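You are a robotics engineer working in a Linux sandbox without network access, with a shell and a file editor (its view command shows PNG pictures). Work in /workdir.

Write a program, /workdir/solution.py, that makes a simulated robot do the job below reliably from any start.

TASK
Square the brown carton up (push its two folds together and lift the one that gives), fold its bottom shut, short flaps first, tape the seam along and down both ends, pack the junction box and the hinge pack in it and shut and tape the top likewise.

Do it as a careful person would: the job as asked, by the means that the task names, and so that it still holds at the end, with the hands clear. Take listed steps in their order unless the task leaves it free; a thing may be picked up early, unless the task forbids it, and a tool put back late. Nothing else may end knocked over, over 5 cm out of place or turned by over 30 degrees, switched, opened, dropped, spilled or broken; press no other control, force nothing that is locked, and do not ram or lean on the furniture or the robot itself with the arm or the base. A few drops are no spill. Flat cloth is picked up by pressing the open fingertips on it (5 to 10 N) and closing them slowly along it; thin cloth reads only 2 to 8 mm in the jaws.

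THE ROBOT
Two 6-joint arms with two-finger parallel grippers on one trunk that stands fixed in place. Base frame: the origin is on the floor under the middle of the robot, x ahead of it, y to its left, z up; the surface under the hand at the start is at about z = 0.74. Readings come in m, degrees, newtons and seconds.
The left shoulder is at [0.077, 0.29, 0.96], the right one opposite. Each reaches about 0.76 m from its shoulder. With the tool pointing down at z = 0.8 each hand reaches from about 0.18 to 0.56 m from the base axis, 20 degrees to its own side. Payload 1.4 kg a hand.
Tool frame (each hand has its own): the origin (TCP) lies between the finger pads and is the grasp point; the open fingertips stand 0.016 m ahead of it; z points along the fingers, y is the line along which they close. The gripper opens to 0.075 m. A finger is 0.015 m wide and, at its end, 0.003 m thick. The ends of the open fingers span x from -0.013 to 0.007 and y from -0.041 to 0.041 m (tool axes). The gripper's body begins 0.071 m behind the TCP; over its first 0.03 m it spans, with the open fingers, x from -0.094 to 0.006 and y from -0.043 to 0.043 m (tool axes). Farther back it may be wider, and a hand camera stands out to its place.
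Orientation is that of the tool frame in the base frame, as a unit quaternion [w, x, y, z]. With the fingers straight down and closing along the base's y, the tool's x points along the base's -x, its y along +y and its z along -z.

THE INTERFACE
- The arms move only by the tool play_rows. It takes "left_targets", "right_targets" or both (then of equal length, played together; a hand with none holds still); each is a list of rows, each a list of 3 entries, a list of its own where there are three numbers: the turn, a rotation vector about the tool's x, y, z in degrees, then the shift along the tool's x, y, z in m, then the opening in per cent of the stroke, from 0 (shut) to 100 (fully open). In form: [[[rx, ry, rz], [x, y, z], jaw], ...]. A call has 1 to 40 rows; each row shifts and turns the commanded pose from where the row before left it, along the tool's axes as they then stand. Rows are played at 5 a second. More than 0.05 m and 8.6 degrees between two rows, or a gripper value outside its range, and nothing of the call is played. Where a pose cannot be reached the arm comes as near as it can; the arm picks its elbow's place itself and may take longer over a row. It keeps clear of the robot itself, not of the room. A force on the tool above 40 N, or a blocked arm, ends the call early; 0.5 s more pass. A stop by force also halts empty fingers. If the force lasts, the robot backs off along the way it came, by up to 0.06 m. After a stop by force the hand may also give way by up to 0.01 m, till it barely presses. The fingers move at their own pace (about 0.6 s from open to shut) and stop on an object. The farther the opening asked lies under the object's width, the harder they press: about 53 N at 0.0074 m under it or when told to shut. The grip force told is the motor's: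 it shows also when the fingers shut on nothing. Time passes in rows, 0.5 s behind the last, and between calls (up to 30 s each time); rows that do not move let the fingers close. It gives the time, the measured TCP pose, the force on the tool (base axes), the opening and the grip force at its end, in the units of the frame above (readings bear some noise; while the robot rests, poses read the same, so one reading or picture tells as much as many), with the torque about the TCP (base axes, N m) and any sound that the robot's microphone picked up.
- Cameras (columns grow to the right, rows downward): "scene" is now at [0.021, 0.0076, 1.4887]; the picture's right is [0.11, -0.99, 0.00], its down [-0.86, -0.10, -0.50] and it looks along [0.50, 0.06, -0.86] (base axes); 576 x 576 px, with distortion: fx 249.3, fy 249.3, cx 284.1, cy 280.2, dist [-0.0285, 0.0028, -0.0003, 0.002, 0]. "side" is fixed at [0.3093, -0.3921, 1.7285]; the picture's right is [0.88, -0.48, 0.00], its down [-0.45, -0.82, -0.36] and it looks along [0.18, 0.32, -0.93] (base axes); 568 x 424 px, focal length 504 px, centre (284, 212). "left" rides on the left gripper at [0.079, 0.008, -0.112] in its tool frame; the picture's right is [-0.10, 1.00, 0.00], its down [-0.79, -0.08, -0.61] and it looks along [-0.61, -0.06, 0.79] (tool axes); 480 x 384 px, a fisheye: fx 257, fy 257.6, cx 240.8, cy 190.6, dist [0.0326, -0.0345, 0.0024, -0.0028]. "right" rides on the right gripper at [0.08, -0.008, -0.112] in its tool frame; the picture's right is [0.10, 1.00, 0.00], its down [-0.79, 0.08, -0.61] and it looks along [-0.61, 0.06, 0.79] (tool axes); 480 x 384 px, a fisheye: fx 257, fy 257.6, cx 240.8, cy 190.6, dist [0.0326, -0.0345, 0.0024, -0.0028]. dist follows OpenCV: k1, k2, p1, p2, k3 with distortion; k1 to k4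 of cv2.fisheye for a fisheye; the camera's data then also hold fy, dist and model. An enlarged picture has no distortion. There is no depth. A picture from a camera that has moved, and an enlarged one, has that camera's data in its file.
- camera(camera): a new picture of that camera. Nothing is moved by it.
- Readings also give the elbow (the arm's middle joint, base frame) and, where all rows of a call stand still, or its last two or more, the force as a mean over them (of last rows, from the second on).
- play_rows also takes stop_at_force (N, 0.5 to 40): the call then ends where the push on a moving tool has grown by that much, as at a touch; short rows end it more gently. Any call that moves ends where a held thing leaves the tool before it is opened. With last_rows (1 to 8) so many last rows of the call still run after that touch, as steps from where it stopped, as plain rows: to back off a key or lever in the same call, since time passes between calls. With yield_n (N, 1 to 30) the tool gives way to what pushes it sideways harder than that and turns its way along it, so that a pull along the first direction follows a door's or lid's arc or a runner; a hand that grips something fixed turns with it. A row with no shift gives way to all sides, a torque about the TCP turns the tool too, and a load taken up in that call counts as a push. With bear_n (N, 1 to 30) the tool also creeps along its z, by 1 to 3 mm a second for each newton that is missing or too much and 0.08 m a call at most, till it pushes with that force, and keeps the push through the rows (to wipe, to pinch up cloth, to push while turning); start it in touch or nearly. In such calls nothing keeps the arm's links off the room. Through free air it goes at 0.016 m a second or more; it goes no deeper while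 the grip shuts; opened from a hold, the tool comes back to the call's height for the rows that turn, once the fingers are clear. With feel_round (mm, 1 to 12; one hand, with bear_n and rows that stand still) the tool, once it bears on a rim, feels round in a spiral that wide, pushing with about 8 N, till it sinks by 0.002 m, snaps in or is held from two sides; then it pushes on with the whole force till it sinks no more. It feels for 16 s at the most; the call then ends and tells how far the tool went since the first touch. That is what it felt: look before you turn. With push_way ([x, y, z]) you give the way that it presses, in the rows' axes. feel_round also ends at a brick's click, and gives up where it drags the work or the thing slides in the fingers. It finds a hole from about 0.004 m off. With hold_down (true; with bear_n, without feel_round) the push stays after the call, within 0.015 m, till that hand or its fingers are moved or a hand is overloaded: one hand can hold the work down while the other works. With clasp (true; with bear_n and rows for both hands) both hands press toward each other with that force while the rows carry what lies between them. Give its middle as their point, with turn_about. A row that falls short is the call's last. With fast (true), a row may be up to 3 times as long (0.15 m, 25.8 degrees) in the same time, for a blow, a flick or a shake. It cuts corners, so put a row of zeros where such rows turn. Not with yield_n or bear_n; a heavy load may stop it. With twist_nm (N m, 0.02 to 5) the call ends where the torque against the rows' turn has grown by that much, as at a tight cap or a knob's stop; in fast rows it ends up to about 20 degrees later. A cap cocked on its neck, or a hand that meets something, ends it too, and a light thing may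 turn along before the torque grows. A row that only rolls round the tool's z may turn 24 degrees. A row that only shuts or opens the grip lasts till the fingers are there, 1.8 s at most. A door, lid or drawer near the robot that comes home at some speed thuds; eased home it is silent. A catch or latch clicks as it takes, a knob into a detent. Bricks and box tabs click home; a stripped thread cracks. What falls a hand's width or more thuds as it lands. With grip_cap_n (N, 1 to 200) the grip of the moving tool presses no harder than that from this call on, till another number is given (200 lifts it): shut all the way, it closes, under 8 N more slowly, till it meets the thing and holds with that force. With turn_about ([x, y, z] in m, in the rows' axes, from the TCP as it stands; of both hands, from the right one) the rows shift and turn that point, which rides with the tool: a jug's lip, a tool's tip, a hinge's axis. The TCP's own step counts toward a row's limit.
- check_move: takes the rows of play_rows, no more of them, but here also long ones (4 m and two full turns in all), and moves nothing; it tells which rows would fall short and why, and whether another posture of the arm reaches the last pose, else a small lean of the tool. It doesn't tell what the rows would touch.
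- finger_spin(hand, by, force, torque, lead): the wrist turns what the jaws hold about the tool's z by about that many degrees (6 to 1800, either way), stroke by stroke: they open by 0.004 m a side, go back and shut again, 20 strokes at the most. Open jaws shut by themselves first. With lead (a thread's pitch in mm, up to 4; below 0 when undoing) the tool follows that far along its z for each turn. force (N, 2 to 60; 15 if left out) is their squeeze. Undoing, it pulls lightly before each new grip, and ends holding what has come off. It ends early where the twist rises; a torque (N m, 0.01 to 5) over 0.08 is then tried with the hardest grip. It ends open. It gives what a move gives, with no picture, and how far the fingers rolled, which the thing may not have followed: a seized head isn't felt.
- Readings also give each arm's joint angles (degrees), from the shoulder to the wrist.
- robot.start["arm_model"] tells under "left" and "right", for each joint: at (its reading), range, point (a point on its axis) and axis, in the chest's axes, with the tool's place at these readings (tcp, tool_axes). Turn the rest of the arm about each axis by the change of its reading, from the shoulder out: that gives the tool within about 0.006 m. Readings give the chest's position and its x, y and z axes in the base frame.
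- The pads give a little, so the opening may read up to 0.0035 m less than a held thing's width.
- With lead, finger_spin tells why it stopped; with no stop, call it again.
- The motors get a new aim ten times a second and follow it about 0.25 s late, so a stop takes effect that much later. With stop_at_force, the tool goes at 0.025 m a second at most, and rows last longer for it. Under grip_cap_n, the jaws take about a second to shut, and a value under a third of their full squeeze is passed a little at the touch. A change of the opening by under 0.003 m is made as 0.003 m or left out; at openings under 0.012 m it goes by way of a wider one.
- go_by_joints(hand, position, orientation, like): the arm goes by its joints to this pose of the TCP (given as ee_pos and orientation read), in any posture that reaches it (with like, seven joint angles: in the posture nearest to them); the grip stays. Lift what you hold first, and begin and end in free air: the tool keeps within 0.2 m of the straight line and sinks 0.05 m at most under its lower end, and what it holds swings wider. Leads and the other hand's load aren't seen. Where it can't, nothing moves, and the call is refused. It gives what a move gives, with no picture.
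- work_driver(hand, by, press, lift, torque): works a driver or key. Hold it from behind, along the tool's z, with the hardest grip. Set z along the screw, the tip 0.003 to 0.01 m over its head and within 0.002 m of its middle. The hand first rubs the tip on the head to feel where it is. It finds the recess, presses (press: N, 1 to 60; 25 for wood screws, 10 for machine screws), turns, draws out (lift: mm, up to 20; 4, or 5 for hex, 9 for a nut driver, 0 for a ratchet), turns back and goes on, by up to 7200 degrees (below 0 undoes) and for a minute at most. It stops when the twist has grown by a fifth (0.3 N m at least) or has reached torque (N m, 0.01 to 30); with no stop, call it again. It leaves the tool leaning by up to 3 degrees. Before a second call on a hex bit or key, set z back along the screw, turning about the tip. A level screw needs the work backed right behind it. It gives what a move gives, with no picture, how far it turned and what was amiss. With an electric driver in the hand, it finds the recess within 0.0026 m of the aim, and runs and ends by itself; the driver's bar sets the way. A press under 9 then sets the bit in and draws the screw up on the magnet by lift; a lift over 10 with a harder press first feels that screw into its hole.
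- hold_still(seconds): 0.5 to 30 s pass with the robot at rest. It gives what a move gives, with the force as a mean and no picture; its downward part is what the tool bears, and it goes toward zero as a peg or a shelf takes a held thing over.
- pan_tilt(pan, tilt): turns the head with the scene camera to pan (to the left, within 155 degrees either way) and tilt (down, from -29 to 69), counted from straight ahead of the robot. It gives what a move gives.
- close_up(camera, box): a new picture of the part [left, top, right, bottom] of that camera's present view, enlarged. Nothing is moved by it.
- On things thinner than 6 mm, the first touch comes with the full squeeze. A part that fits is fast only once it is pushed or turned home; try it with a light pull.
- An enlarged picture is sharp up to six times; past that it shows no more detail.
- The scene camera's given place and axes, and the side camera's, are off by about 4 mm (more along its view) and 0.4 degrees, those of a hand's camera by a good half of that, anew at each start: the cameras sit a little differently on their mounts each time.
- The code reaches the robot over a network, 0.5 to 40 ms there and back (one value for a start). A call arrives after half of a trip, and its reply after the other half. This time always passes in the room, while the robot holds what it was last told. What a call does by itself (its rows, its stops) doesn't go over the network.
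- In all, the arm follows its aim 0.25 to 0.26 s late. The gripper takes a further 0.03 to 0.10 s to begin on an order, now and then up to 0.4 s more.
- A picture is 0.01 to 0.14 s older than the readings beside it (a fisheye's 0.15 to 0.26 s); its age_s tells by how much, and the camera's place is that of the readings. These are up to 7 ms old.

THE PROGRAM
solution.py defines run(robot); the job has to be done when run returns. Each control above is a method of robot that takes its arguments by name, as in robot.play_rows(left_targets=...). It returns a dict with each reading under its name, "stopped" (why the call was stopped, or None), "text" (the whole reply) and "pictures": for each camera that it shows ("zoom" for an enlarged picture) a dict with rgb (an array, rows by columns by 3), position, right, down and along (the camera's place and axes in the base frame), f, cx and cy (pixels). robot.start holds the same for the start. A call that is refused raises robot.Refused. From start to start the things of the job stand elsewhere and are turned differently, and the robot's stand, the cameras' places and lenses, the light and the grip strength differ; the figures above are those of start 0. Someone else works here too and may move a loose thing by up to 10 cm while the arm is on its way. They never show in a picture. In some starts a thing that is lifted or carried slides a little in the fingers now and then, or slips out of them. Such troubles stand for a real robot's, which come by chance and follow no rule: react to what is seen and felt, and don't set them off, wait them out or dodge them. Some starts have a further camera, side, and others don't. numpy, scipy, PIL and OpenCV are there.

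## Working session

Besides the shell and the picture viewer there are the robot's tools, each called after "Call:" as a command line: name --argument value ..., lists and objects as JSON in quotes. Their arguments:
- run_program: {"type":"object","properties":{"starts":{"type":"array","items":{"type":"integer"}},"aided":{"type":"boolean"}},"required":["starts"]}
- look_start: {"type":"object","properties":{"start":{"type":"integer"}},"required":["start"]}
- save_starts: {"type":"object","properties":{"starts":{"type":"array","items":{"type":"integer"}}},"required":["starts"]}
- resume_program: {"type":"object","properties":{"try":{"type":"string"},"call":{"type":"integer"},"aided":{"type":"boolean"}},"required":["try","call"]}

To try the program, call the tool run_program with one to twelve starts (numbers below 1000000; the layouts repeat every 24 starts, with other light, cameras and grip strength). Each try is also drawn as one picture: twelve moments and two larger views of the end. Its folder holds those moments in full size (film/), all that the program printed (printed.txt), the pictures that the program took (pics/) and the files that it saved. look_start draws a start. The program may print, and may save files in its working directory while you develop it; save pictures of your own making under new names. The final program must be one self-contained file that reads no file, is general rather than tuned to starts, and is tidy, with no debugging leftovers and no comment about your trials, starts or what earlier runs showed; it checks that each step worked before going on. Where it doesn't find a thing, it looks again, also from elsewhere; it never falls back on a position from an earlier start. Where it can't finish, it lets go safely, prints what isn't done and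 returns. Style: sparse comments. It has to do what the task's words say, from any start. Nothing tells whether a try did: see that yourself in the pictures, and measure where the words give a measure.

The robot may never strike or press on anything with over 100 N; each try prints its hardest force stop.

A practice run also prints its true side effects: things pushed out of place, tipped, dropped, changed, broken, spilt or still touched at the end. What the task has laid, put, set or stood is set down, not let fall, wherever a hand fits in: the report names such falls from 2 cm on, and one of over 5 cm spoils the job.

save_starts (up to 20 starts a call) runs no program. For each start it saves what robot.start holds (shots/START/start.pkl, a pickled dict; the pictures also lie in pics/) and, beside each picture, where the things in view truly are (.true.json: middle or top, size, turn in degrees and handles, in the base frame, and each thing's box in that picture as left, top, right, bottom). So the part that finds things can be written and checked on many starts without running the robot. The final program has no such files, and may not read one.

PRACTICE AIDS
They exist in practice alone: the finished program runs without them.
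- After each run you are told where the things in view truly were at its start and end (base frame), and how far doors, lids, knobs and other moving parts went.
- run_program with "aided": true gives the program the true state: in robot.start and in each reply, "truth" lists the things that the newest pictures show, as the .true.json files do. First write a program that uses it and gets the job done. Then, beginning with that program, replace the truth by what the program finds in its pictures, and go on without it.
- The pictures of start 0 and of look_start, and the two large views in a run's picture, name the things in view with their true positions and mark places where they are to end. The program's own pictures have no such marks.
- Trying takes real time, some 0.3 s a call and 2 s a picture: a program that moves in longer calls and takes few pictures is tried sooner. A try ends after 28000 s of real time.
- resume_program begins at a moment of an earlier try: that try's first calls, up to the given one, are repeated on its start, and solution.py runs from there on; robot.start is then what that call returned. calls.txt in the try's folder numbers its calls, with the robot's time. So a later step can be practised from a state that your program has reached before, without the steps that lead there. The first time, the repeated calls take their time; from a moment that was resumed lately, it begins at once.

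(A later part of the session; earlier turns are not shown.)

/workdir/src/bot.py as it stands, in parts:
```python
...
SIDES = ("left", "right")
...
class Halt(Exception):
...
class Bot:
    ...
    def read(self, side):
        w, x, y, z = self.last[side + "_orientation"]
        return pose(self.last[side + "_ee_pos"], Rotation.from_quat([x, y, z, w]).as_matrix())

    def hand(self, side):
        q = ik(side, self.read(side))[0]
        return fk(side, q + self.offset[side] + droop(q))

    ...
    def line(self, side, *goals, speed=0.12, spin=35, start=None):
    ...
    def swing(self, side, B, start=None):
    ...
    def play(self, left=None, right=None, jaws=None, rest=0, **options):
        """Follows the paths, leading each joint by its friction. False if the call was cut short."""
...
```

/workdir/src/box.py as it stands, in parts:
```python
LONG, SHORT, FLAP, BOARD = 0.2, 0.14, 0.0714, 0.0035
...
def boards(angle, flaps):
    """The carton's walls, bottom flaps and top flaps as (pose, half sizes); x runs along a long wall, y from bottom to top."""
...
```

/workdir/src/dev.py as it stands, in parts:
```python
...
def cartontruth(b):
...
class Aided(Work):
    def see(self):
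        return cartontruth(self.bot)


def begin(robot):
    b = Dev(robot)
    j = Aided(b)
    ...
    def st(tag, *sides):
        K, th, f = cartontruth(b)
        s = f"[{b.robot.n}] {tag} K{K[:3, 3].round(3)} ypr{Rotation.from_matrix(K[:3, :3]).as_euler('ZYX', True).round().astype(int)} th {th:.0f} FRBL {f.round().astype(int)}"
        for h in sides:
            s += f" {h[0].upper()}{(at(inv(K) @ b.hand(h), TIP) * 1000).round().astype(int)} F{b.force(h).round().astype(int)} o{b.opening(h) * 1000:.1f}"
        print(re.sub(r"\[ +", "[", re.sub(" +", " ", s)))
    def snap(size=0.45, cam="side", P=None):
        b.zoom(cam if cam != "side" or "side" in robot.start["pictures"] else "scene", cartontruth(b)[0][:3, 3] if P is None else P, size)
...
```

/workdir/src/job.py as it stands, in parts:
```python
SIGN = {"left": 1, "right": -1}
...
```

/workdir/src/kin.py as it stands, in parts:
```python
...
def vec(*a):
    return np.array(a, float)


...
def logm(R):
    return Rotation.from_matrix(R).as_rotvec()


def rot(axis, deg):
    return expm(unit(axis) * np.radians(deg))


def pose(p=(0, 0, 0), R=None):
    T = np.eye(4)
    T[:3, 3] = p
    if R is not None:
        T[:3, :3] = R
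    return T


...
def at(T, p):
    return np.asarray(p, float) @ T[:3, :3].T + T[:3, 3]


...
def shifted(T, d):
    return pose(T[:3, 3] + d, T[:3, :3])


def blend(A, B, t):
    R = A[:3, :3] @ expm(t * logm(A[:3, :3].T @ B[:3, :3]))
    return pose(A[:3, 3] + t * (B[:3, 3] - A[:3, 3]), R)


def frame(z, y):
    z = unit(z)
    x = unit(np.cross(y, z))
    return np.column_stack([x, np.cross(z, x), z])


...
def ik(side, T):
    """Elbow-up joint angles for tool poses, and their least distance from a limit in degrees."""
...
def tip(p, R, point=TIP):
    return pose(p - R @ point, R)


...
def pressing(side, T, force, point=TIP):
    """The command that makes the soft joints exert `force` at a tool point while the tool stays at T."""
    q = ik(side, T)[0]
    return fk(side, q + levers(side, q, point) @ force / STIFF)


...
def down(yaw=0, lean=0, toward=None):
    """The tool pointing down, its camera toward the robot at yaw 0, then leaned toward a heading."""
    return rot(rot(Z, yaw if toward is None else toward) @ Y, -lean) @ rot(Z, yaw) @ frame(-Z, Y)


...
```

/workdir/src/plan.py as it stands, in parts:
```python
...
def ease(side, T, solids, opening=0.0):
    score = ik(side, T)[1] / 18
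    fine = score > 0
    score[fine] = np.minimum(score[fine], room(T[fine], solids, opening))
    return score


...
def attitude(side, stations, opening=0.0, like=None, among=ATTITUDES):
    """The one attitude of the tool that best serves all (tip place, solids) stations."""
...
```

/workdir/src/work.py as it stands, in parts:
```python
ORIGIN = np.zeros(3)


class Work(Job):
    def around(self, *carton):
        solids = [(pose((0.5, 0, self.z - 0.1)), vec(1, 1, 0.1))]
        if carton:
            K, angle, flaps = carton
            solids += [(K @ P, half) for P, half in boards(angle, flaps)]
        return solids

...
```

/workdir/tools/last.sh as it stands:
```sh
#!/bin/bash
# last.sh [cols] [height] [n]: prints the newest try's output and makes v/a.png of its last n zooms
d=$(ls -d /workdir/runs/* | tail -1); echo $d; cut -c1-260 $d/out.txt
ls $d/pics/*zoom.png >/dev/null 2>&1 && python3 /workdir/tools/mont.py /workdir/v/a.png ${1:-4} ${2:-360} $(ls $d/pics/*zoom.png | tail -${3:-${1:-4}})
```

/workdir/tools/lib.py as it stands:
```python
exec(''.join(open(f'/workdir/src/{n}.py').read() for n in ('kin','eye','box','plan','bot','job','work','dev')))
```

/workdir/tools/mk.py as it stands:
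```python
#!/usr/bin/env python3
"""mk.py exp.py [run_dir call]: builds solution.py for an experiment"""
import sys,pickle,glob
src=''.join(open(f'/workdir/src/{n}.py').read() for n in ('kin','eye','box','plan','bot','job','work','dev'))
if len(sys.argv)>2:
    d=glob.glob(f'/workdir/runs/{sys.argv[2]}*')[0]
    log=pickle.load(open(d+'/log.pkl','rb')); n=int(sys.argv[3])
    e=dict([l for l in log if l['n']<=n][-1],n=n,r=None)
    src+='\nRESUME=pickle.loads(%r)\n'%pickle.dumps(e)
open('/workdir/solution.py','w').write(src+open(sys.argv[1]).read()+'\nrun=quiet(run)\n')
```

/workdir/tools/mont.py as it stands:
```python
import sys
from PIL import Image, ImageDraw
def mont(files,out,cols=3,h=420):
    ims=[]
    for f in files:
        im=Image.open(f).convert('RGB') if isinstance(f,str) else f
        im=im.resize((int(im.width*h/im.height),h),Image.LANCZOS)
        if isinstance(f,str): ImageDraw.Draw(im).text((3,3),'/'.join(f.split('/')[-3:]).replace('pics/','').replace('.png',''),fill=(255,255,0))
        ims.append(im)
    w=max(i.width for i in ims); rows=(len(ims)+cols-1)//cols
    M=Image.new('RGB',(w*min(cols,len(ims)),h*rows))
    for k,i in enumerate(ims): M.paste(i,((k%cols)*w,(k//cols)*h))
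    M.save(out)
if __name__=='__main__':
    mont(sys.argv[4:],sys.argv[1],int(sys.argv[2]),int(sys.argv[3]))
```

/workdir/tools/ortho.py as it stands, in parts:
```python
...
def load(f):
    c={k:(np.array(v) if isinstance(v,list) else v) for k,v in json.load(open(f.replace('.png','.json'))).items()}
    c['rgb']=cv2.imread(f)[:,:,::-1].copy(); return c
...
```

View /workdir/v/a.png

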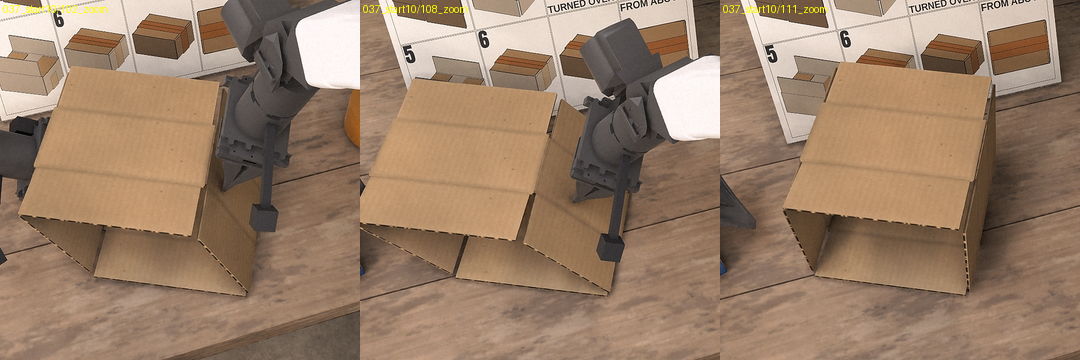

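```bash
cd /workdir; python3 - <<'E'
s=open('/workdir/src/work.py').read().rstrip()+"\n\n"
s+='''    def route(self, side, B, solids):
        bot = self.bot
        A, opening = bot.cmd[side], max(bot.opening(side), bot.jaw[side] * 0.00075)
        best = -np.inf, None
        clear = lambda T, up, back: shifted(T @ pose(-Z * back), Z * up)
        ways = [[]] + [[clear(T, up, back) for T in ends] for up, back in ((0, 0.05), (0.06, 0), (0.06, 0.05), (0.13, 0)) for ends in ((A,), (B,), (A, B))]
        ways += [[*way[:1], REST[side], *way[1:]] for way in ways[::3]]
        for way in ways:
            path = [A]
            for T in way + [B]:
                path += bot.swing(side, T, path[-1])
            score = ease(side, np.array(path), solids, opening)
            if score.min() > best[0]:
                best = score.min(), path[1:]
            if score.min() >= min(1, score[0], score[-1]) - 0.1:
                break
        if best[0] < 0.4: print("!! route", side, best[0])
        return best[1]

    def travel(self, solids, jaws=None, **goals):
        return self.bot.play(**{s: self.route(s, T, solids) for s, T in goals.items()}, jaws=jaws)

    def carry(self, K, flaps, goal):
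        bot = self.bot
        shape = boards(90, flaps)
        corners = np.concatenate([at(P, half * CUBE) for P, half in shape])
        over = lambda T, h: shifted(T, Z * (self.z + h - at(T, corners)[:, 2].min()))
        steps = 2 + int(max(np.degrees(np.linalg.norm(logm(goal[:3, :3] @ K[:3, :3].T))) / 5, np.linalg.norm((goal - K)[:2, 3]) / 0.012))
        way = [K] + [over(blend(K, goal, t), 0.02) for t in np.linspace(0, 1, steps)] + [over(goal, -0.002)]
        holds = {}
        for s in SIDES:
            end = np.sign(K[1, 0]) * SIGN[s]
            grips = [tip(vec(end * (LONG / 2 + BOARD), 0, 0), rot(X, a) @ frame(rot(Z, end * slant) @ Y, k * Z))
                     for slant in (50, 40, 60, 30) for a in range(0, 360, 10) for k in (1, -1)]
            grips = np.array(grips)
            score = np.min([ease(s, T @ grips, self.around(T, 90, flaps), 0.05) for T in way[::3] + way[-1:]], 0)
            holds[s] = grips[np.minimum(score, 1).argmax()], end
            print("grip", s, score.max(), np.unravel_index(np.minimum(score, 1).argmax(), (4, 36, 2)))
        beside = lambda T, gap: {s: T @ shifted(G, X * end * gap) for s, (G, end) in holds.items()}
        clasp = lambda Ts, force=5: {s: bot.line(s, *[pressing(s, T @ G, -T[:3, 0] * end * force + Z * 0.4) for T in Ts]) for s, (G, end) in holds.items()}
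        slide = lambda goals, speed: bot.play(**{s: bot.line(s, T, speed=speed) for s, T in goals.items()})
        self.travel(self.around(K, 90, flaps), dict(left=66, right=66), **beside(K, 0.025)); st("beside", *SIDES)
        slide(beside(K, 0), 0.04); st("touch", *SIDES)
        bot.play(**{s: [pressing(s, K @ G, -K[:3, 0] * end * f) for f in range(1, 6)] for s, (G, end) in holds.items()}, rest=1); st("clasp", *SIDES)
        bot.play(**clasp(way[1:len(way) // 2])); st("half", *SIDES); snap()
        bot.play(**clasp(way[len(way) // 2:-1])); st("over", *SIDES)
        bot.play(**clasp([blend(way[-2], way[-1], t) for t in (0.3, 0.6, 0.8, 1)]), rest=1); st("down", *SIDES)
        bot.play(**{s: [pressing(s, way[-1] @ G, -way[-1][:3, 0] * end * f) for f in range(4, -1, -1)] for s, (G, end) in holds.items()})
        slide(beside(way[-1], 0.03), 0.04); st("free", *SIDES)

    def fold(self, K, flaps, pairs, top, force):
        bot = self.bot
        paths, outs = {}, {}

        def state(a):
            now = np.array(flaps, float)
            now[[i for i, _ in pairs.values()]] = a
            return now

        for s, (i, shift) in pairs.items():
            end = 1 if i > 3 else -1
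            board = lambda a: K @ boards(90, state(a))[4 + i][0]
            point = lambda a, gap=0.005: at(board(a), (shift, end * (0.052 - FLAP / 2), -gap))
            first = min(flaps[i] for i, _ in pairs.values())
            R, score = attitude(s, [(point(a), self.around(K, 90, state(a))) for a in np.linspace(first, top, 5)])
            print("fold", s, score, R[:, 2].round(2), R[:, 0].round(2))
            angles = np.linspace(first, top, 20)
            paths[s] = [pressing(s, tip(point(a), R), (board(a)[:3, 2] - Z * 0.2) * force * np.clip((a - first) / 45, 0, 1)) for a in angles]
            outs[s] = tip(point(first, 0.03), R), [tip(point(a), R) for a in np.linspace(top, 40, 8)]
        self.travel(self.around(K, 90, flaps), dict(left=0, right=0), **{s: o[0] for s, o in outs.items()}); st("ready", *SIDES)
        bot.play(**{s: bot.line(s, p[0], speed=0.05) for s, p in paths.items()})
        for k in range(0, 20, 5):
            bot.play(**{s: p[k:k + 5] for s, p in paths.items()}); st("fold", *SIDES)
        snap()
        bot.play(**{s: o[1] for s, o in outs.items()}, rest=2); st("released", *SIDES)


'''
s=s.replace("ORIGIN = np.zeros(3)\n","ORIGIN = np.zeros(3)\nCUBE = np.array([(x, y, z) for x in (-1, 1) for y in (-1, 1) for z in (-1, 1)])\nREST = {s: pose((0.36, k * 0.27 - 0.05, 1.03), down(-k * 15, 35)) for s, k in SIGN.items()}\n")
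open('/workdir/src/work.py','w').write(s)
E
cat > exp/e22.py <<'E'

def run(robot):
    b,j=begin(robot)
    K,th,f=j.see()
    j.carry(K,f,pose((0.47,-0.06,0),rot(Z,-100)@rot(X,-90)))
    K,th,f=j.see()
    j.fold(K,f,dict(left=(3,0),right=(1,0)),125,4)
    K,th,f=j.see()
    j.fold(K,f,dict(left=(0,-0.02),right=(2,-0.02)),92,6)
    snap()
E
python3 tools/mk.py exp/e22.py 037 84
```

```text
(no output)
```

Call:
resume_program --try "037_start10" --call 84 --aided true

```text
start 10: the program ran to its end; ended at 214 s after 28 calls; force stops 0; side effects: carton back bottom is still touched; picture: runs/038_start10/film.png
truly, at the start (base frame, m): brown carton middle [0.485, -0.015, 0.75], turned -84.0 degrees; junction box middle [0.399, 0.188, 0.769], turned -84.0 degrees; brown carton inside top [0.446, -0.019, 0.822], turned -84.0 degrees; hinge pack middle [0.544, 0.283, 0.765], turned 23.0 degrees; brown carton right bottom flap middle [0.425, -0.192, 0.753], turned to -0.0 degrees (shut 90.0, open 0.0); red tape gun middle [0.555, -0.399, 0.777], turned 6.0 degrees; brown carton back bottom flap middle [0.418, -0.162, 0.759], turned to 0.0 degrees (shut 90.0, open 0.0); brown carton back wall middle [0.499, -0.154, 0.759], turned to 178.0 degrees (shut 90.0, open 0.0)
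truly, at the end (base frame, m): brown carton middle [0.535, -0.119, 0.75], turned -96.0 degrees; brown carton inside top [0.496, -0.114, 0.822], turned -96.0 degrees; hinge pack middle [0.557, 0.244, 0.773], turned 24.0 degrees; brown carton left bottom flap middle [0.466, -0.041, 0.815], turned to 1.5 degrees (shut 90.0, open 0.0); brown carton left wall middle [0.543, -0.049, 0.815], turned to 63.2 degrees (shut 90.0, open 0.0); brown carton back bottom flap middle [0.447, -0.172, 0.882], turned to -5.0 degrees (shut 90.0, open 0.0); brown carton front bottom flap middle [0.454, -0.109, 0.751], turned to 0.6 degrees (shut 90.0, open 0.0); brown carton right bottom flap middle [0.443, -0.242, 0.814], turned to 1.0 degrees (shut 90.0, open 0.0); brown carton left top flap middle [0.62, -0.057, 0.816], turned to -1.2 degrees (shut 90.0, open 0.0); brown carton back wall middle [0.528, -0.181, 0.879], turned to 116.8 degrees (shut 90.0, open 0.0); brown carton right wall middle [0.52, -0.251, 0.814], turned to 63.2 degrees (shut 90.0, open 0.0); brown carton front top flap middle [0.616, -0.128, 0.751], turned to 1.0 degrees (shut 90.0, open 0.0); brown carton back top flap middle [0.609, -0.19, 0.879], turned to -0.8 degrees (shut 90.0, open 0.0); brown carton right top flap middle [0.597, -0.259, 0.814], turned to 1.1 degrees (shut 90.0, open 0.0); red tape gun middle [0.555, -0.399, 0.777], turned 6.0 degrees; leaflet middle [0.829, -0.04, 0.881], turned -84.0 degrees
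truly, parts that move: brown carton right bottom flap turns from 90 (shut) to 0 (open) degrees: -0 at the start, -0 to 4.6 on the way, 1 at the end; brown carton back bottom flap turns from 90 (shut) to 0 (open) degrees: 0 at the start, -5 to 0 on the way, -5 at the end; brown carton back wall turns from 90 (shut) to 0 (open) degrees: 178 at the start, 45 to 178 on the way, 116.8 at the end; brown carton left bottom flap turns from 90 (shut) to 0 (open) degrees: 1.2 at the start, 1.1 to 3.1 on the way, 1.5 at the end; brown carton left wall turns from 90 (shut) to 0 (open) degrees: 34.5 at the start, 34.4 to 135 on the way, 63.2 at the end; brown carton front bottom flap turns from 90 (shut) to 0 (open) degrees: 0.8 at the start, 0.6 to 0.8 on the way, 0.6 at the end; brown carton left top flap turns from 90 (shut) to 0 (open) degrees: -1.3 at the start, -1.3 to -1.2 on the way, -1.2 at the end; brown carton front top flap turns from 90 (shut) to 0 (open) degrees: 1.2 at the start, 1 to 1.2 on the way, 1 at the end
```

```bash
cd /workdir; tools/last.sh 4 360
```

```text
/workdir/runs/038_start10
grip left 1.097413203212138 (np.int64(0), np.int64(0), np.int64(1))
grip right 0.38637177161255404 (np.int64(2), np.int64(34), np.int64(0))
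!! route left -0.9322905504890053
!! route right 0.2937389058977051
[85] beside K[0.561 0.003 0.822] ypr[-110 0 0] th 90 FRBL [1 0 -5 1 1 1 -1 -1] L[-126 1 3] F[1 0 1] o49.9 R[131 -3 -10] F[1 -1 1] o49.3
   >> 86 ['the left wrist leant on something, up to 7 N']
[86] touch K[0.561 0.003 0.822] ypr[-110 0 0] th 90 FRBL [1 0 -5 1 1 1 -1 -1] L[-107 0 2] F[3 0 -2] o49.9 R[103 2 4] F[-2 0 3] o49.3
   >> 87 ['the left wrist leant on something, up to 6 N']
[87] clasp K[0.56 0.003 0.822] ypr[-110 0 0] th 89 FRBL [1 0 -5 1 1 1 -1 -1] L[-102 -1 2] F[4 5 -2] o49.9 R[101 1 4] F[-3 -6 -1] o49.3
[88] half K[0.471 -0.05 0.822] ypr[-107 0 0] th 96 FRBL [1 0 -5 1 1 1 -1 -1] L[-119 29 81] F[0 1 -2] o49.9 R[57 39 96] F[0 0 -2] o49.0
[91] over K[0.47 -0.05 0.822] ypr[-107 0 0] th 89 FRBL [1 0 -5 1 1 1 -1 -1] L[-73 -13 78] F[-5 0 0] o49.9 R[99 17 88] F[-2 2 4] o49.0
[92] down K[0.47 -0.05 0.822] ypr[-107 0 0] th 88 FRBL [1 0 -5 1 1 1 -1 -1] L[-72 -13 75] F[-1 3 5] o50.2 R[99 16 87] F[-3 -1 9] o48.6
[94] free K[0.471 -0.05 0.822] ypr[-107 0 0] th 105 FRBL [1 0 -5 1 1 1 -1 -1] L[-120 -12 69] F[-6 0 5] o49.9 R[142 19 43] F[-3 1 1] o49.3
fold left -0.026758876651276832 [ 0.54 -0.54 -0.64] [0.8  0.57 0.2 ]
fold right 0.4444539793082989 [ 0.86 -0.48 -0.17] [-0.43 -0.87  0.24]
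!! route left 0.08508968584163526
!! route right 0.017128733076747244
   >> 96 ['the right wrist leant on something, up to 5 N']
[96] ready K[0.472 -0.052 0.822] ypr[-107 0 0] th 90 FRBL [1 0 -5 1 1 1 -1 -1] L[-134 -101 -2] F[0 0 1] o0.0 R[135 -97 -2] F[0 0 0] o0.0
!! stopped stopped in row 4 (left hand): the arm was blocked (hand on something outside); the commanded pose is now the measured one
[98] fold K[0.483 -0.049 0.822] ypr[-106 0 0] th 88 FRBL [1 2 -5 2 1 1 -1 -1] L[-104 -101 2] F[0 0 0] o0.0 R[106 -107 -1] F[-1 1 0] o0.0
   >> 99 ['left hand out of reach, approached as far as the arm can: row 1 (row 1: the arm would meet the other arm; short by 0.039 m and 4.0 degrees)', 'right hand out of reach, approached as far as the arm can: row 1 (row 1: the arm would meet the other arm;
!! stopped stopped in row 1 (left hand): the arm was blocked (hand on something outside); the commanded pose is now the measured one
[99] fold K[0.483 -0.049 0.822] ypr[-106 0 0] th 88 FRBL [1 2 -5 2 1 1 -1 -1] L[-104 -101 2] F[0 0 -1] o0.0 R[106 -107 -1] F[0 0 0] o0.0
   >> 100 ['right hand out of reach, approached as far as the arm can: row 1 (row 1: the arm would meet the other arm; short by 0.029 m and 2.0 degrees)']
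!! stopped row 1 (row 1: the arm would meet the other arm; short by 0.029 m and 2.0 degrees)
[100] fold K[0.491 -0.064 0.822] ypr[-103 0 0] th 79 FRBL [1 1 -5 2 1 1 -1 -1] L[-90 -93 11] F[-1 1 2] o0.0 R[89 -123 -1] F[-1 -1 0] o0.0
   >> 101 ['right hand out of reach, approached as far as the arm can: row 1 (row 1: the arm would meet the other arm; short by 0.015 m and 0.0 degrees)']
!! stopped row 1 (row 1: the arm would meet the other arm; short by 0.015 m and 0.0 degrees)
[101] fold K[0.499 -0.073 0.822] ypr[-103 0 0] th 75 FRBL [1 1 -5 2 1 1 -1 -1] L[-85 -78 16] F[-1 3 1] o0.0 R[74 -120 -5] F[0 2 -1] o0.0
   >> 103 ['right hand out of reach, approached as far as the arm can: row 1 (row 1: the arm would meet the other arm; short by 0.015 m and 1.0 degrees)']
!! stopped row 1 (row 1: the arm would meet the other arm; short by 0.015 m and 1.0 degrees)
[103] released K[0.504 -0.082 0.822] ypr[-102 0 0] th 68 FRBL [1 1 -5 2 1 1 -1 -1] L[-81 -47 12] F[-1 1 1] o0.0 R[74 -107 -14] F[0 2 -4] o0.0
fold left -0.5699209603206005 [ 0.33 -0.1  -0.94] [ 0.26  0.97 -0.01]
fold right 1.0 [ 0.64  0.   -0.77] [-0.2  -0.97 -0.17]
!! route left -8.103960641198476
!! route right -0.05332777305640949
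!! stopped stopped in row 3 (left hand): the arm was blocked (arm near the other arm); the commanded pose is now the measured one
[104] ready K[0.507 -0.085 0.822] ypr[-102 0 0] th 66 FRBL [1 1 -5 2 1 1 -1 -1] L[-85 -49 -4] F[1 0 0] o0.0 R[64 -107 2] F[-1 0 1] o0.0
   >> 105 ['left hand out of reach, approached as far as the arm can: row 2 (row 2: the arm would meet the other arm; short by 0.006 m and 3.0 degrees)', 'right hand out of reach, approached as far as the arm can: row 2 (row 2: the arm would meet the other arm
!! stopped stopped in row 2 (left hand): the arm was blocked (arm near the other arm); the commanded pose is now the measured one
!! stopped stopped in row 2 (left hand): the arm was blocked (hand on the other arm); the commanded pose is now the measured one
[106] fold K[0.507 -0.086 0.822] ypr[-102 0 0] th 66 FRBL [1 1 -5 2 1 1 -1 -1] L[-89 -49 -6] F[0 0 1] o0.0 R[64 -108 0] F[-1 0 0] o0.0
!! stopped stopped in row 2 (left hand): the arm was blocked (hand on the other arm); the commanded pose is now the measured one
[107] fold K[0.507 -0.086 0.822] ypr[-102 0 0] th 66 FRBL [1 1 -5 2 1 1 -1 -1] L[-89 -48 -5] F[1 -2 1] o0.0 R[65 -108 0] F[0 -2 2] o0.0
   >> 108 ['right hand out of reach, approached as far as the arm can: row 1 (row 1: the arm would meet the other arm; short by 0.003 m and 2.0 degrees)']
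!! stopped row 1 (row 1: the arm would meet the other arm; short by 0.003 m and 2.0 degrees)
[108] fold K[0.508 -0.088 0.822] ypr[-102 0 0] th 66 FRBL [1 1 -5 2 1 1 -1 -1] L[-91 -49 -4] F[-1 5 2] o0.0 R[66 -108 -1] F[0 -1 -2] o0.0
   >> 109 ['right hand out of reach, approached as far as the arm can: row 1 (row 1: the arm would meet the other arm; short by 0.012 m and 7.0 degrees)']
!! stopped row 1 (row 1: the arm would meet the other arm; short by 0.012 m and 7.0 degrees)
[109] fold K[0.516 -0.101 0.822] ypr[-99 0 0] th 64 FRBL [1 1 -5 2 1 1 -1 -1] L[-88 -50 3] F[-1 5 2] o0.0 R[53 -122 -3] F[-1 -2 -2] o0.0
   >> 111 ['right hand out of reach, approached as far as the arm can: row 2 (row 2: the arm would meet the other arm; short by 0.008 m and 4.0 degrees)']
!! stopped row 2 (row 2: the arm would meet the other arm; short by 0.008 m and 4.0 degrees)
[111] released K[0.535 -0.118 0.822] ypr[-96 0 0] th 63 FRBL [1 1 -5 2 1 1 -1 -1] L[-90 -67 4] F[-1 2 2] o0.0 R[30 -136 -7] F[0 1 -3] o0.0
```

View /workdir/v/a.png

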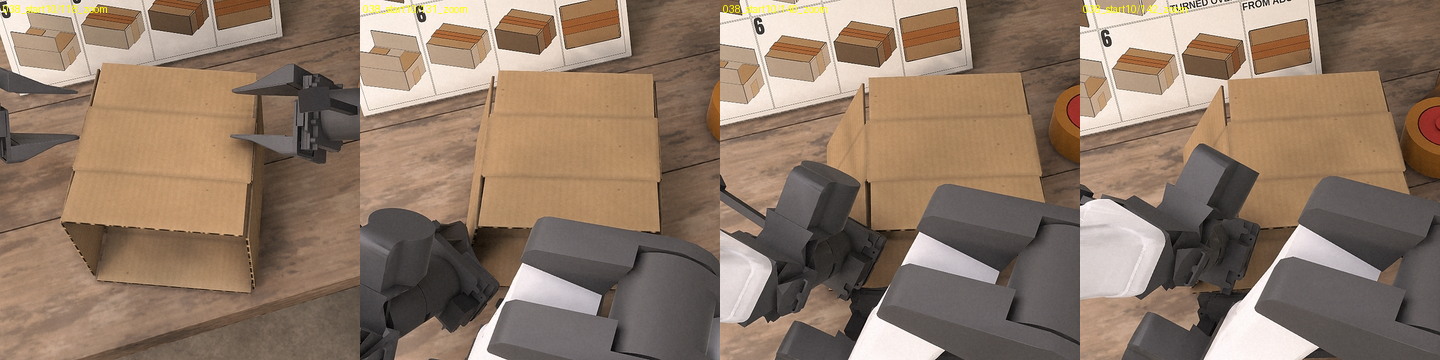

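```bash
cd /workdir; python3 - <<'E'
s=open('/workdir/src/work.py').read()
s=s.replace('''        bot.play(**clasp(way[1:len(way) // 2])); st("half", *SIDES); snap()
        bot.play(**clasp(way[len(way) // 2:-1])); st("over", *SIDES)
''','''        for k in range(1, len(way) - 1, 2):
            bot.play(**clasp(way[k - 1:k + 1])); st("way", *SIDES)
            if np.linalg.norm((self.see()[0] - way[k])[:3, 3]) > 0.04: snap(); raise Halt("lost")
''')
s=s.replace("vec(1, 1, 0.1))]\n","vec(1, 1, 0.1))] + self.others()\n")
open('/workdir/src/work.py','w').write(s)
s=open('/workdir/src/dev.py').read()
s=s.replace('''        return cartontruth(self.bot)
''','''        return cartontruth(self.bot)

    def others(self):
        return [(pose(t["centre"], rot(Z, t["yaw"])), vec(*t["size"]) / 2) for n, t in self.bot.truth.items() if n in ("junction box", "hinge pack", "red tape gun") and t["foot_top_z"][0] < self.z + 0.003]
''')
open('/workdir/src/dev.py','w').write(s)
E
python3 tools/mk.py exp/e22.py 037 84
```

```text
(no output)
```

Call:
resume_program --try "037_start10" --call 84 --aided true

```text
start 10: the program ran to its end; ended at 184 s after 8 calls; force stops 0; side effects: carton right is still touched; carton left is still touched; picture: runs/039_start10/film.png
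truly, at the start (base frame, m): brown carton middle [0.485, -0.015, 0.75], turned -84.0 degrees; junction box middle [0.399, 0.188, 0.769], turned -84.0 degrees; brown carton inside top [0.446, -0.019, 0.822], turned -84.0 degrees; hinge pack middle [0.544, 0.283, 0.765], turned 23.0 degrees; brown carton right bottom flap middle [0.425, -0.192, 0.753], turned to -0.0 degrees (shut 90.0, open 0.0); red tape gun middle [0.555, -0.399, 0.777], turned 6.0 degrees; brown carton back bottom flap middle [0.418, -0.162, 0.759], turned to 0.0 degrees (shut 90.0, open 0.0); brown carton back wall middle [0.499, -0.154, 0.759], turned to 178.0 degrees (shut 90.0, open 0.0)
truly, at the end (base frame, m): brown carton middle [0.522, -0.02, 0.782], turned -115.0 degrees; junction box middle [0.392, 0.347, 0.769], turned -85.0 degrees; brown carton inside top [0.477, -0.024, 0.85], turned -115.0 degrees; hinge pack middle [0.544, 0.248, 0.773], turned 25.0 degrees; brown carton left wall middle [0.566, 0.073, 0.885], turned to 114.0 degrees (shut 90.0, open 0.0); brown carton left bottom flap middle [0.495, 0.105, 0.885], turned to 1.1 degrees (shut 90.0, open 0.0); brown carton right wall middle [0.484, -0.102, 0.822], turned to 114.0 degrees (shut 90.0, open 0.0); brown carton right top flap middle [0.554, -0.135, 0.821], turned to 1.2 degrees (shut 90.0, open 0.0); brown carton left top flap middle [0.636, 0.04, 0.885], turned to -1.2 degrees (shut 90.0, open 0.0); brown carton right bottom flap middle [0.414, -0.069, 0.822], turned to 0.4 degrees (shut 90.0, open 0.0); brown carton back wall middle [0.527, -0.009, 0.925], turned to 66.0 degrees (shut 90.0, open 0.0); brown carton back bottom flap middle [0.453, 0.024, 0.928], turned to -5.0 degrees (shut 90.0, open 0.0);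 brown carton back top flap middle [0.601, -0.044, 0.925], turned to -1.0 degrees (shut 90.0, open 0.0); brown carton front top flap middle [0.596, -0.055, 0.783], turned to 1.2 degrees (shut 90.0, open 0.0); brown carton front bottom flap middle [0.448, 0.014, 0.783], turned to 1.0 degrees (shut 90.0, open 0.0); leaflet middle [0.829, -0.04, 0.881], turned -84.0 degrees
truly, parts that move: brown carton right bottom flap turns from 90 (shut) to 0 (open) degrees: -0 at the start, -0 to 0.4 on the way, 0.4 at the end; brown carton back bottom flap turns from 90 (shut) to 0 (open) degrees: 0 at the start, -5 to 0 on the way, -5 at the end; brown carton back wall turns from 90 (shut) to 0 (open) degrees: 178 at the start, 66 to 178 on the way, 66 at the end; brown carton left bottom flap turns from 90 (shut) to 0 (open) degrees: 1.1 at the start, 1.1 to 1.1 on the way, 1.1 at the end; brown carton left wall turns from 90 (shut) to 0 (open) degrees: 90 at the start, 88.8 to 114 on the way, 114 at the end; brown carton right wall turns from 90 (shut) to 0 (open) degrees: 90 at the start, 88.8 to 114 on the way, 114 at the end; brown carton left top flap turns from 90 (shut) to 0 (open) degrees: -1.3 at the start, -1.3 to -1.2 on the way, -1.2 at the end; brown carton front bottom flap turns from 90 (shut) to 0 (open) degrees: 0.8 at the start, 0.8 to 1 on the way, 1 at the end
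```

```bash
cd /workdir; tools/last.sh 4 360
```

```text
/workdir/runs/039_start10
grip left 0.9312626929012787 (np.int64(0), np.int64(35), np.int64(1))
grip right 0.3851576370315856 (np.int64(2), np.int64(34), np.int64(0))
!! route left -0.9322905504890053
!! route right 0.29236565296523837
[85] beside K[0.561 0.003 0.822] ypr[-110 0 0] th 90 FRBL [1 0 -5 1 1 1 -1 -1] L[-127 -1 -3] F[4 0 -2] o49.9 R[130 -3 -11] F[1 -1 1] o49.3
[86] touch K[0.562 0.002 0.822] ypr[-110 0 0] th 89 FRBL [1 0 -5 1 1 1 -1 -1] L[-105 -2 -8] F[3 0 -2] o49.9 R[103 1 4] F[-2 -1 3] o49.3
[87] clasp K[0.561 0.002 0.822] ypr[-110 0 0] th 90 FRBL [1 0 -5 1 1 1 -1 -1] L[-103 -3 -7] F[5 6 -2] o49.9 R[101 1 5] F[-3 -6 -1] o49.3
[88] way K[0.557 -0. 0.838] ypr[-111 2 -1] th 92 FRBL [1 0 -5 1 1 1 -1 -1] L[-106 -3 -7] F[5 5 -3] o49.9 R[97 0 5] F[-1 -5 -3] o49.3
[89] way K[0.549 -0.009 0.859] ypr[-110 2 -9] th 92 FRBL [1 0 -5 1 1 1 -1 -1] L[-106 -2 -6] F[5 5 -3] o49.9 R[98 0 6] F[0 -4 -2] o49.3
[90] way K[0.512 -0.041 0.85 ] ypr[-114 18 0] th 114 FRBL [1 0 -5 1 1 1 -1 -1] L[-130 0 -18] F[4 2 -3] o49.9 R[46 20 51] F[0 -2 -2] o49.3
Traceback (most recent call last):
  File "solution.py", line 757, in run
    fn(robot)
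    ~~^^^^^^^
  File "solution.py", line 840, in run
    j.carry(K,f,pose((0.47,-0.06,0),rot(Z,-100)@rot(X,-90)))
    ~~~~~~~^^^^^^^^^^^^^^^^^^^^^^^^^^^^^^^^^^^^^^^^^^^^^^^^^
  File "solution.py", line 630, in carry
    if np.linalg.norm((self.see()[0] - way[k])[:3, 3]) > 0.04: snap(); raise Halt("lost")
                                                                       ^^^^^^^^^^^^^^^^^^
<run_path>.Halt: lost
```

```bash
cd /workdir; ls runs/039*/film; python3 tools/mont.py v/a.png 4 360 $(ls runs/039*/pics/*zoom.png | tail -1) $(ls runs/039*/film/* | tail -3); python3 - <<'E'
exec(open('/workdir/tools/lib.py').read())
for l in pickle.load(open('/workdir/runs/039_start10/log.pkl','rb')):
    for s in SIDES:
        w,x,y,z=l['r'][s+'_orientation']; T=pose(l['r'][s+'_ee_pos'],Rotation.from_quat([x,y,z,w]).as_matrix())
        q=ik(s,T)[0]; print(l['n'],s[0],np.degrees(q).round(0),np.degrees(ik(s,np.array(l['sent'][s]))[0]-q).round(1),l['drag'][s] and np.round(l['drag'][s]).astype(int))
E
```

```text
00_168s.png
01_168s.png
02_177s.png
03_177s.png
04_177s.png
05_177s.png
06_184s.png
07_184s.png
08_184s.png
09_184s.png
10_184s.png
11_184s.png
85 l [  2.  73. -15. -39.  72. -79.] [-0.2 -1.3  0.8 -0.4  0.8 -0.2] [-1 -1  1 -1  1 -1]
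85 r [  4.  58.  39. -80. -37.  99.] [ 0.3  0.6  0.3 -2.9 -1.1  1.8] [ 1  1  1 -1 -1  1]
86 l [ -1.  72. -12. -42.  70. -81.] [-0.4 -1.6  0.9 -1.5 -0.8 -1. ] [-1 -1  1 -1 -1 -1]
86 r [  8.  58.  35. -80. -34. 102.] [ 0.3  0.9 -0.7  1.6  0.4  0.1] [ 1  1 -1  1  1  1]
87 l [ -1.  72. -11. -43.  70. -82.] [-2.4 -0.7  0.9  1.8  3.2 -0.2] [-1  0  1  1  1 -1]
87 r [  8.  58.  35. -80. -34. 102.] [ 1.6 -0.6 -1.1 -1.  -2.2 -0. ] [ 1  0 -1 -1 -1  1]
88 l [ -1.  69.  -9. -42.  70. -82.] [-2.4 -1.5  0.3  2.   3.3 -0.5] [-1 -1  1  1  1 -1]
88 r [  8.  54.  37. -77. -34. 102.] [ 1.3 -1.7 -0.1  0.7 -2.2  0.2] [ 1 -1  1  1 -1  1]
89 l [ -2.  61.  -6. -26.  68. -77.] [-2.3 -1.1  0.7  1.8  1.4  0.4] [-1 -1  1  1 -1  1]
89 r [  6.  45.  40. -65. -37. 104.] [ 1.1 -1.6  0.2  1.1 -2.4  0.9] [-1 -1  1  1 -1  1]
90 l [ -4.  55.  -4. -11.  66. -76.] [-1.2 -1.1  0.3  2.2  1.   0.3] [-1 -1  1  1 -1  1]
90 r [  5.  37.  41. -51. -42. 108.] [ 0.6 -1.  -0.3  1.7 -1.5  0.6] [-1 -1  1  1 -1  1]
```

View /workdir/v/a.png

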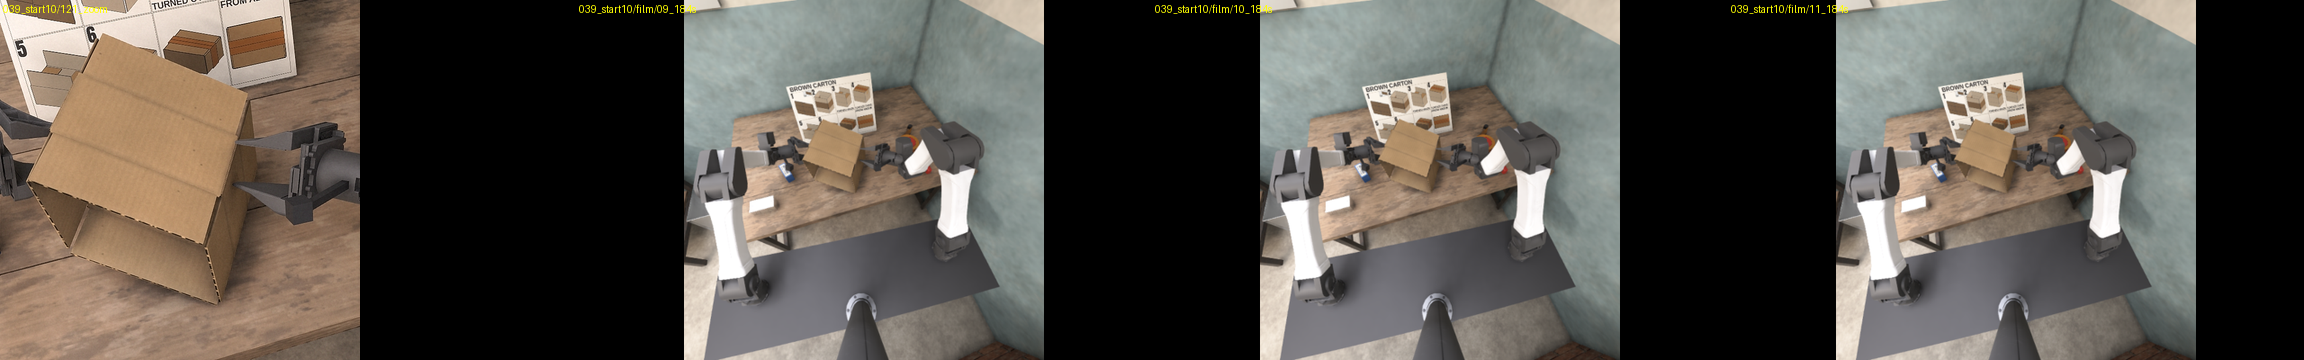

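```bash
cd /workdir; python3 - <<'E'
s=open('/workdir/src/work.py').read()
s=s.replace('''        for k in range(1, len(way) - 1, 2):
            bot.play(**clasp(way[k - 1:k + 1])); st("way", *SIDES)
            if np.linalg.norm((self.see()[0] - way[k])[:3, 3]) > 0.04: snap(); raise Halt("lost")
''','''        bot.play(**clasp([blend(K, way[1], t) for t in (0.2, 0.5, 0.8)]))
        for k in range(1, len(way) - 1, 9):
            bot.play(**clasp(way[:-1][k:k + 9])); st("way", *SIDES)
            if np.linalg.norm((self.see()[0] - way[:-1][k:k + 9][-1])[:3, 3]) > 0.04: snap(); raise Halt("lost")
''')
s=s.replace("force=5: {s: bot.line(s, *[pressing(s, T @ G, -T[:3, 0] * end * force + Z * 0.4) for T in Ts]) for","force=7: {s: [pressing(s, T @ G, -T[:3, 0] * end * force + Z * 0.4) for T in Ts] for")
s=s.replace("/ 5, np.linalg.norm((goal - K)[:2, 3]) / 0.012))","/ 3, np.linalg.norm((goal - K)[:2, 3]) / 0.008))").replace("way[::3]","way[::5]").replace("range(1, 6)]","range(1, 8)]").replace("range(4, -1, -1)","range(6, -1, -1)")
s=s.replace('''            bot.play(**{s: p[k:k + 5] for s, p in paths.items()}); st("fold", *SIDES)
''','''            ok = bot.play(**{s: p[k:k + 5] for s, p in paths.items()}); st("fold", *SIDES)
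            if not ok: snap(); raise Halt("cut short")
''')
open('/workdir/src/work.py','w').write(s)
E
python3 tools/mk.py exp/e22.py 037 84
```

```text
(no output)
```

Call:
resume_program --try "037_start10" --call 84 --aided true

```text
start 10: the program ran to its end; ended at 184 s after 7 calls; force stops 0; side effects: carton right is still touched; carton left is still touched; picture: runs/040_start10/film.png
truly, at the start (base frame, m): brown carton middle [0.485, -0.015, 0.75], turned -84.0 degrees; junction box middle [0.399, 0.188, 0.769], turned -84.0 degrees; brown carton inside top [0.446, -0.019, 0.822], turned -84.0 degrees; hinge pack middle [0.544, 0.283, 0.765], turned 23.0 degrees; brown carton right bottom flap middle [0.425, -0.192, 0.753], turned to -0.0 degrees (shut 90.0, open 0.0); red tape gun middle [0.555, -0.399, 0.777], turned 6.0 degrees; brown carton back bottom flap middle [0.418, -0.162, 0.759], turned to 0.0 degrees (shut 90.0, open 0.0); brown carton back wall middle [0.499, -0.154, 0.759], turned to 178.0 degrees (shut 90.0, open 0.0)
truly, at the end (base frame, m): brown carton middle [0.514, -0.027, 0.799], turned -116.0 degrees; junction box middle [0.392, 0.347, 0.769], turned -85.0 degrees; brown carton inside top [0.463, -0.041, 0.861], turned -116.0 degrees; hinge pack middle [0.545, 0.281, 0.765], turned 24.0 degrees; brown carton left wall middle [0.557, 0.06, 0.919], turned to 126.1 degrees (shut 90.0, open 0.0); brown carton left bottom flap middle [0.487, 0.093, 0.919], turned to 1.1 degrees (shut 90.0, open 0.0); brown carton right wall middle [0.478, -0.1, 0.821], turned to 126.1 degrees (shut 90.0, open 0.0); brown carton right top flap middle [0.547, -0.133, 0.821], turned to 1.2 degrees (shut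 90.0, open 0.0); brown carton left top flap middle [0.626, 0.026, 0.919], turned to -1.2 degrees (shut 90.0, open 0.0); brown carton back wall middle [0.52, -0.013, 0.941], turned to 53.9 degrees (shut 90.0, open 0.0); brown carton right bottom flap middle [0.408, -0.065, 0.821], turned to 0.4 degrees (shut 90.0, open 0.0); brown carton back bottom flap middle [0.447, 0.021, 0.944], turned to -5.0 degrees (shut 90.0, open 0.0); brown carton back top flap middle [0.593, -0.05, 0.942], turned to -1.0 degrees (shut 90.0, open 0.0); brown carton front bottom flap middle [0.441, 0.009, 0.799], turned to 0.9 degrees (shut 90.0, open 0.0); brown carton front top flap middle [0.587, -0.063, 0.799], turned to 1.2 degrees (shut 90.0, open 0.0); leaflet middle [0.829, -0.04, 0.881], turned -84.0 degrees
truly, parts that move: brown carton right bottom flap turns from 90 (shut) to 0 (open) degrees: -0 at the start, -0 to 0.4 on the way, 0.4 at the end; brown carton back bottom flap turns from 90 (shut) to 0 (open) degrees: 0 at the start, -5 to 0 on the way, -5 at the end; brown carton back wall turns from 90 (shut) to 0 (open) degrees: 178 at the start, 53.9 to 178 on the way, 53.9 at the end; brown carton left bottom flap turns from 90 (shut) to 0 (open) degrees: 1.1 at the start, 1.1 to 1.1 on the way, 1.1 at the end; brown carton left wall turns from 90 (shut) to 0 (open) degrees: 90 at the start, 88.6 to 126.1 on the way, 126.1 at the end; brown carton right wall turns from 90 (shut) to 0 (open) degrees: 90 at the start, 88.6 to 126.1 on the way, 126.1 at the end; brown carton left top flap turns from 90 (shut) to 0 (open) degrees: -1.3 at the start, -1.3 to -1.2 on the way, -1.2 at the end; brown carton front bottom flap turns from 90 (shut) to 0 (open) degrees: 0.8 at the start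, 0.8 to 0.9 on the way, 0.9 at the end
```

```bash
cd /workdir; tools/last.sh 4 360
```

```text
/workdir/runs/040_start10
grip left 0.9312626929012787 (np.int64(0), np.int64(35), np.int64(1))
grip right 0.3851576370315856 (np.int64(2), np.int64(34), np.int64(0))
!! route left -0.9322905504890053
!! route right 0.29236565296523837
[85] beside K[0.561 0.003 0.822] ypr[-110 0 0] th 90 FRBL [1 0 -5 1 1 1 -1 -1] L[-126 -2 -10] F[5 0 -3] o49.9 R[131 -3 -10] F[1 -1 1] o49.3
[86] touch K[0.562 0.002 0.822] ypr[-110 0 0] th 89 FRBL [1 0 -5 1 1 1 -1 -1] L[-105 -4 -11] F[4 0 -3] o49.9 R[103 1 4] F[-2 -1 3] o49.3
[87] clasp K[0.56 0.001 0.822] ypr[-110 0 0] th 90 FRBL [1 0 -5 1 1 1 -1 -1] L[-102 -5 -11] F[7 7 -3] o49.9 R[100 0 5] F[-3 -8 -1] o49.3
[89] way K[0.498 -0.058 0.861] ypr[-116 29 0] th 126 FRBL [1 0 -5 1 1 1 -1 -1] L[-121 -9 -52] F[0 1 -2] o49.9 R[13 19 47] F[-1 -1 -1] o49.3
Traceback (most recent call last):
  File "solution.py", line 759, in run
    fn(robot)
    ~~^^^^^^^
  File "solution.py", line 842, in run
    j.carry(K,f,pose((0.47,-0.06,0),rot(Z,-100)@rot(X,-90)))
    ~~~~~~~^^^^^^^^^^^^^^^^^^^^^^^^^^^^^^^^^^^^^^^^^^^^^^^^^
  File "solution.py", line 631, in carry
    if np.linalg.norm((self.see()[0] - way[:-1][k:k + 9][-1])[:3, 3]) > 0.04: snap(); raise Halt("lost")
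                                                                                      ^^^^^^^^^^^^^^^^^^
<run_path>.Halt: lost
```

View /workdir/v/a.png

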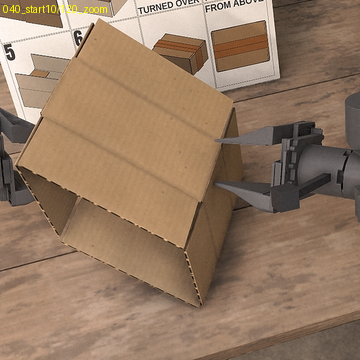

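```bash
cd /workdir; sed -i 's/len(way) - 1, 9)/len(way) - 1, 3)/; s/k:k + 9/k:k + 3/g' src/work.py; cat > exp/e23.py <<'E'

def run(robot):
    b,j=begin(robot)
    K,th,f=j.see()
    U=rot(Z,-112)@X
    b.play(**{s:b.line(s,shifted(b.hand(s),-Z*0.04-U*SIGN[s]*0.02),shifted(b.hand(s),-Z*0.04-U*SIGN[s]*0.07),speed=0.04) for s in SIDES},rest=2); st("free")
    K,th,f=j.see()
    j.carry(K,f,pose((0.47,-0.06,0),rot(Z,-100)@rot(X,-90)))
    K,th,f=j.see()
    j.fold(K,f,dict(left=(3,0),right=(1,0)),125,4)
    K,th,f=j.see()
    j.fold(K,f,dict(left=(0,-0.02),right=(2,-0.02)),92,6)
    snap()
E
python3 tools/mk.py exp/e23.py 040 89
```

```text
(no output)
```

Call:
resume_program --try "040_start10" --call 89 --aided true

```text
start 10: the program ran to its end; ended at 197 s after 9 calls; force stops 0; side effects: carton right is still touched; carton left is still touched; picture: runs/041_start10/film.png
truly, at the start (base frame, m): brown carton middle [0.485, -0.015, 0.75], turned -84.0 degrees; junction box middle [0.399, 0.188, 0.769], turned -84.0 degrees; brown carton inside top [0.446, -0.019, 0.822], turned -84.0 degrees; hinge pack middle [0.544, 0.283, 0.765], turned 23.0 degrees; brown carton right bottom flap middle [0.425, -0.192, 0.753], turned to -0.0 degrees (shut 90.0, open 0.0); red tape gun middle [0.555, -0.399, 0.777], turned 6.0 degrees; brown carton back bottom flap middle [0.418, -0.162, 0.759], turned to 0.0 degrees (shut 90.0, open 0.0); brown carton back wall middle [0.499, -0.154, 0.759], turned to 178.0 degrees (shut 90.0, open 0.0)
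truly, at the end (base frame, m): brown carton middle [0.496, -0.038, 0.787], turned -119.0 degrees; junction box middle [0.392, 0.347, 0.769], turned -85.0 degrees; brown carton inside top [0.449, -0.042, 0.853], turned -119.0 degrees; hinge pack middle [0.545, 0.281, 0.765], turned 24.0 degrees; brown carton left wall middle [0.546, 0.051, 0.895], turned to 118.3 degrees (shut 90.0, open 0.0); brown carton left bottom flap middle [0.478, 0.089, 0.895], turned to 1.1 degrees (shut 90.0, open 0.0); brown carton right wall middle [0.454, -0.114, 0.822], turned to 118.3 degrees (shut 90.0, open 0.0); brown carton right bottom flap middle [0.386, -0.076, 0.821], turned to 0.4 degrees (shut 90.0, open 0.0); brown carton right top flap middle [0.522, -0.151, 0.821], turned to 1.2 degrees (shut 90.0, open 0.0); brown carton left top flap middle [0.614, 0.014, 0.894], turned to -1.2 degrees (shut 90.0, open 0.0); brown carton back wall middle [0.504, -0.025, 0.929], turned to 61.7 degrees (shut 90.0, open 0.0); brown carton back bottom flap middle [0.432, 0.014, 0.932], turned to -5.0 degrees (shut 90.0, open 0.0); brown carton back top flap middle [0.575, -0.065, 0.93], turned to -0.9 degrees (shut 90.0, open 0.0); brown carton front bottom flap middle [0.425, 0.001, 0.787], turned to 0.9 degrees (shut 90.0, open 0.0); brown carton front top flap middle [0.567, -0.078, 0.787], turned to 1.1 degrees (shut 90.0, open 0.0); leaflet middle [0.829, -0.04, 0.881], turned -84.0 degrees
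truly, parts that move: brown carton right bottom flap turns from 90 (shut) to 0 (open) degrees: -0 at the start, -0 to 0.4 on the way, 0.4 at the end; brown carton back bottom flap turns from 90 (shut) to 0 (open) degrees: 0 at the start, -5 to 0 on the way, -5 at the end; brown carton back wall turns from 90 (shut) to 0 (open) degrees: 178 at the start, 53.9 to 178 on the way, 61.7 at the end; brown carton left bottom flap turns from 90 (shut) to 0 (open) degrees: 1.1 at the start, 1.1 to 1.1 on the way, 1.1 at the end; brown carton left wall turns from 90 (shut) to 0 (open) degrees: 90 at the start, 88.6 to 126.1 on the way, 118.3 at the end; brown carton right wall turns from 90 (shut) to 0 (open) degrees: 90 at the start, 88.6 to 126.1 on the way, 118.3 at the end; brown carton left top flap turns from 90 (shut) to 0 (open) degrees: -1.3 at the start, -1.3 to -1.2 on the way, -1.2 at the end; brown carton front bottom flap turns from 90 (shut) to 0 (open) degrees: 0.8 at the start, 0.8 to 0.9 on the way, 0.9 at the end
```

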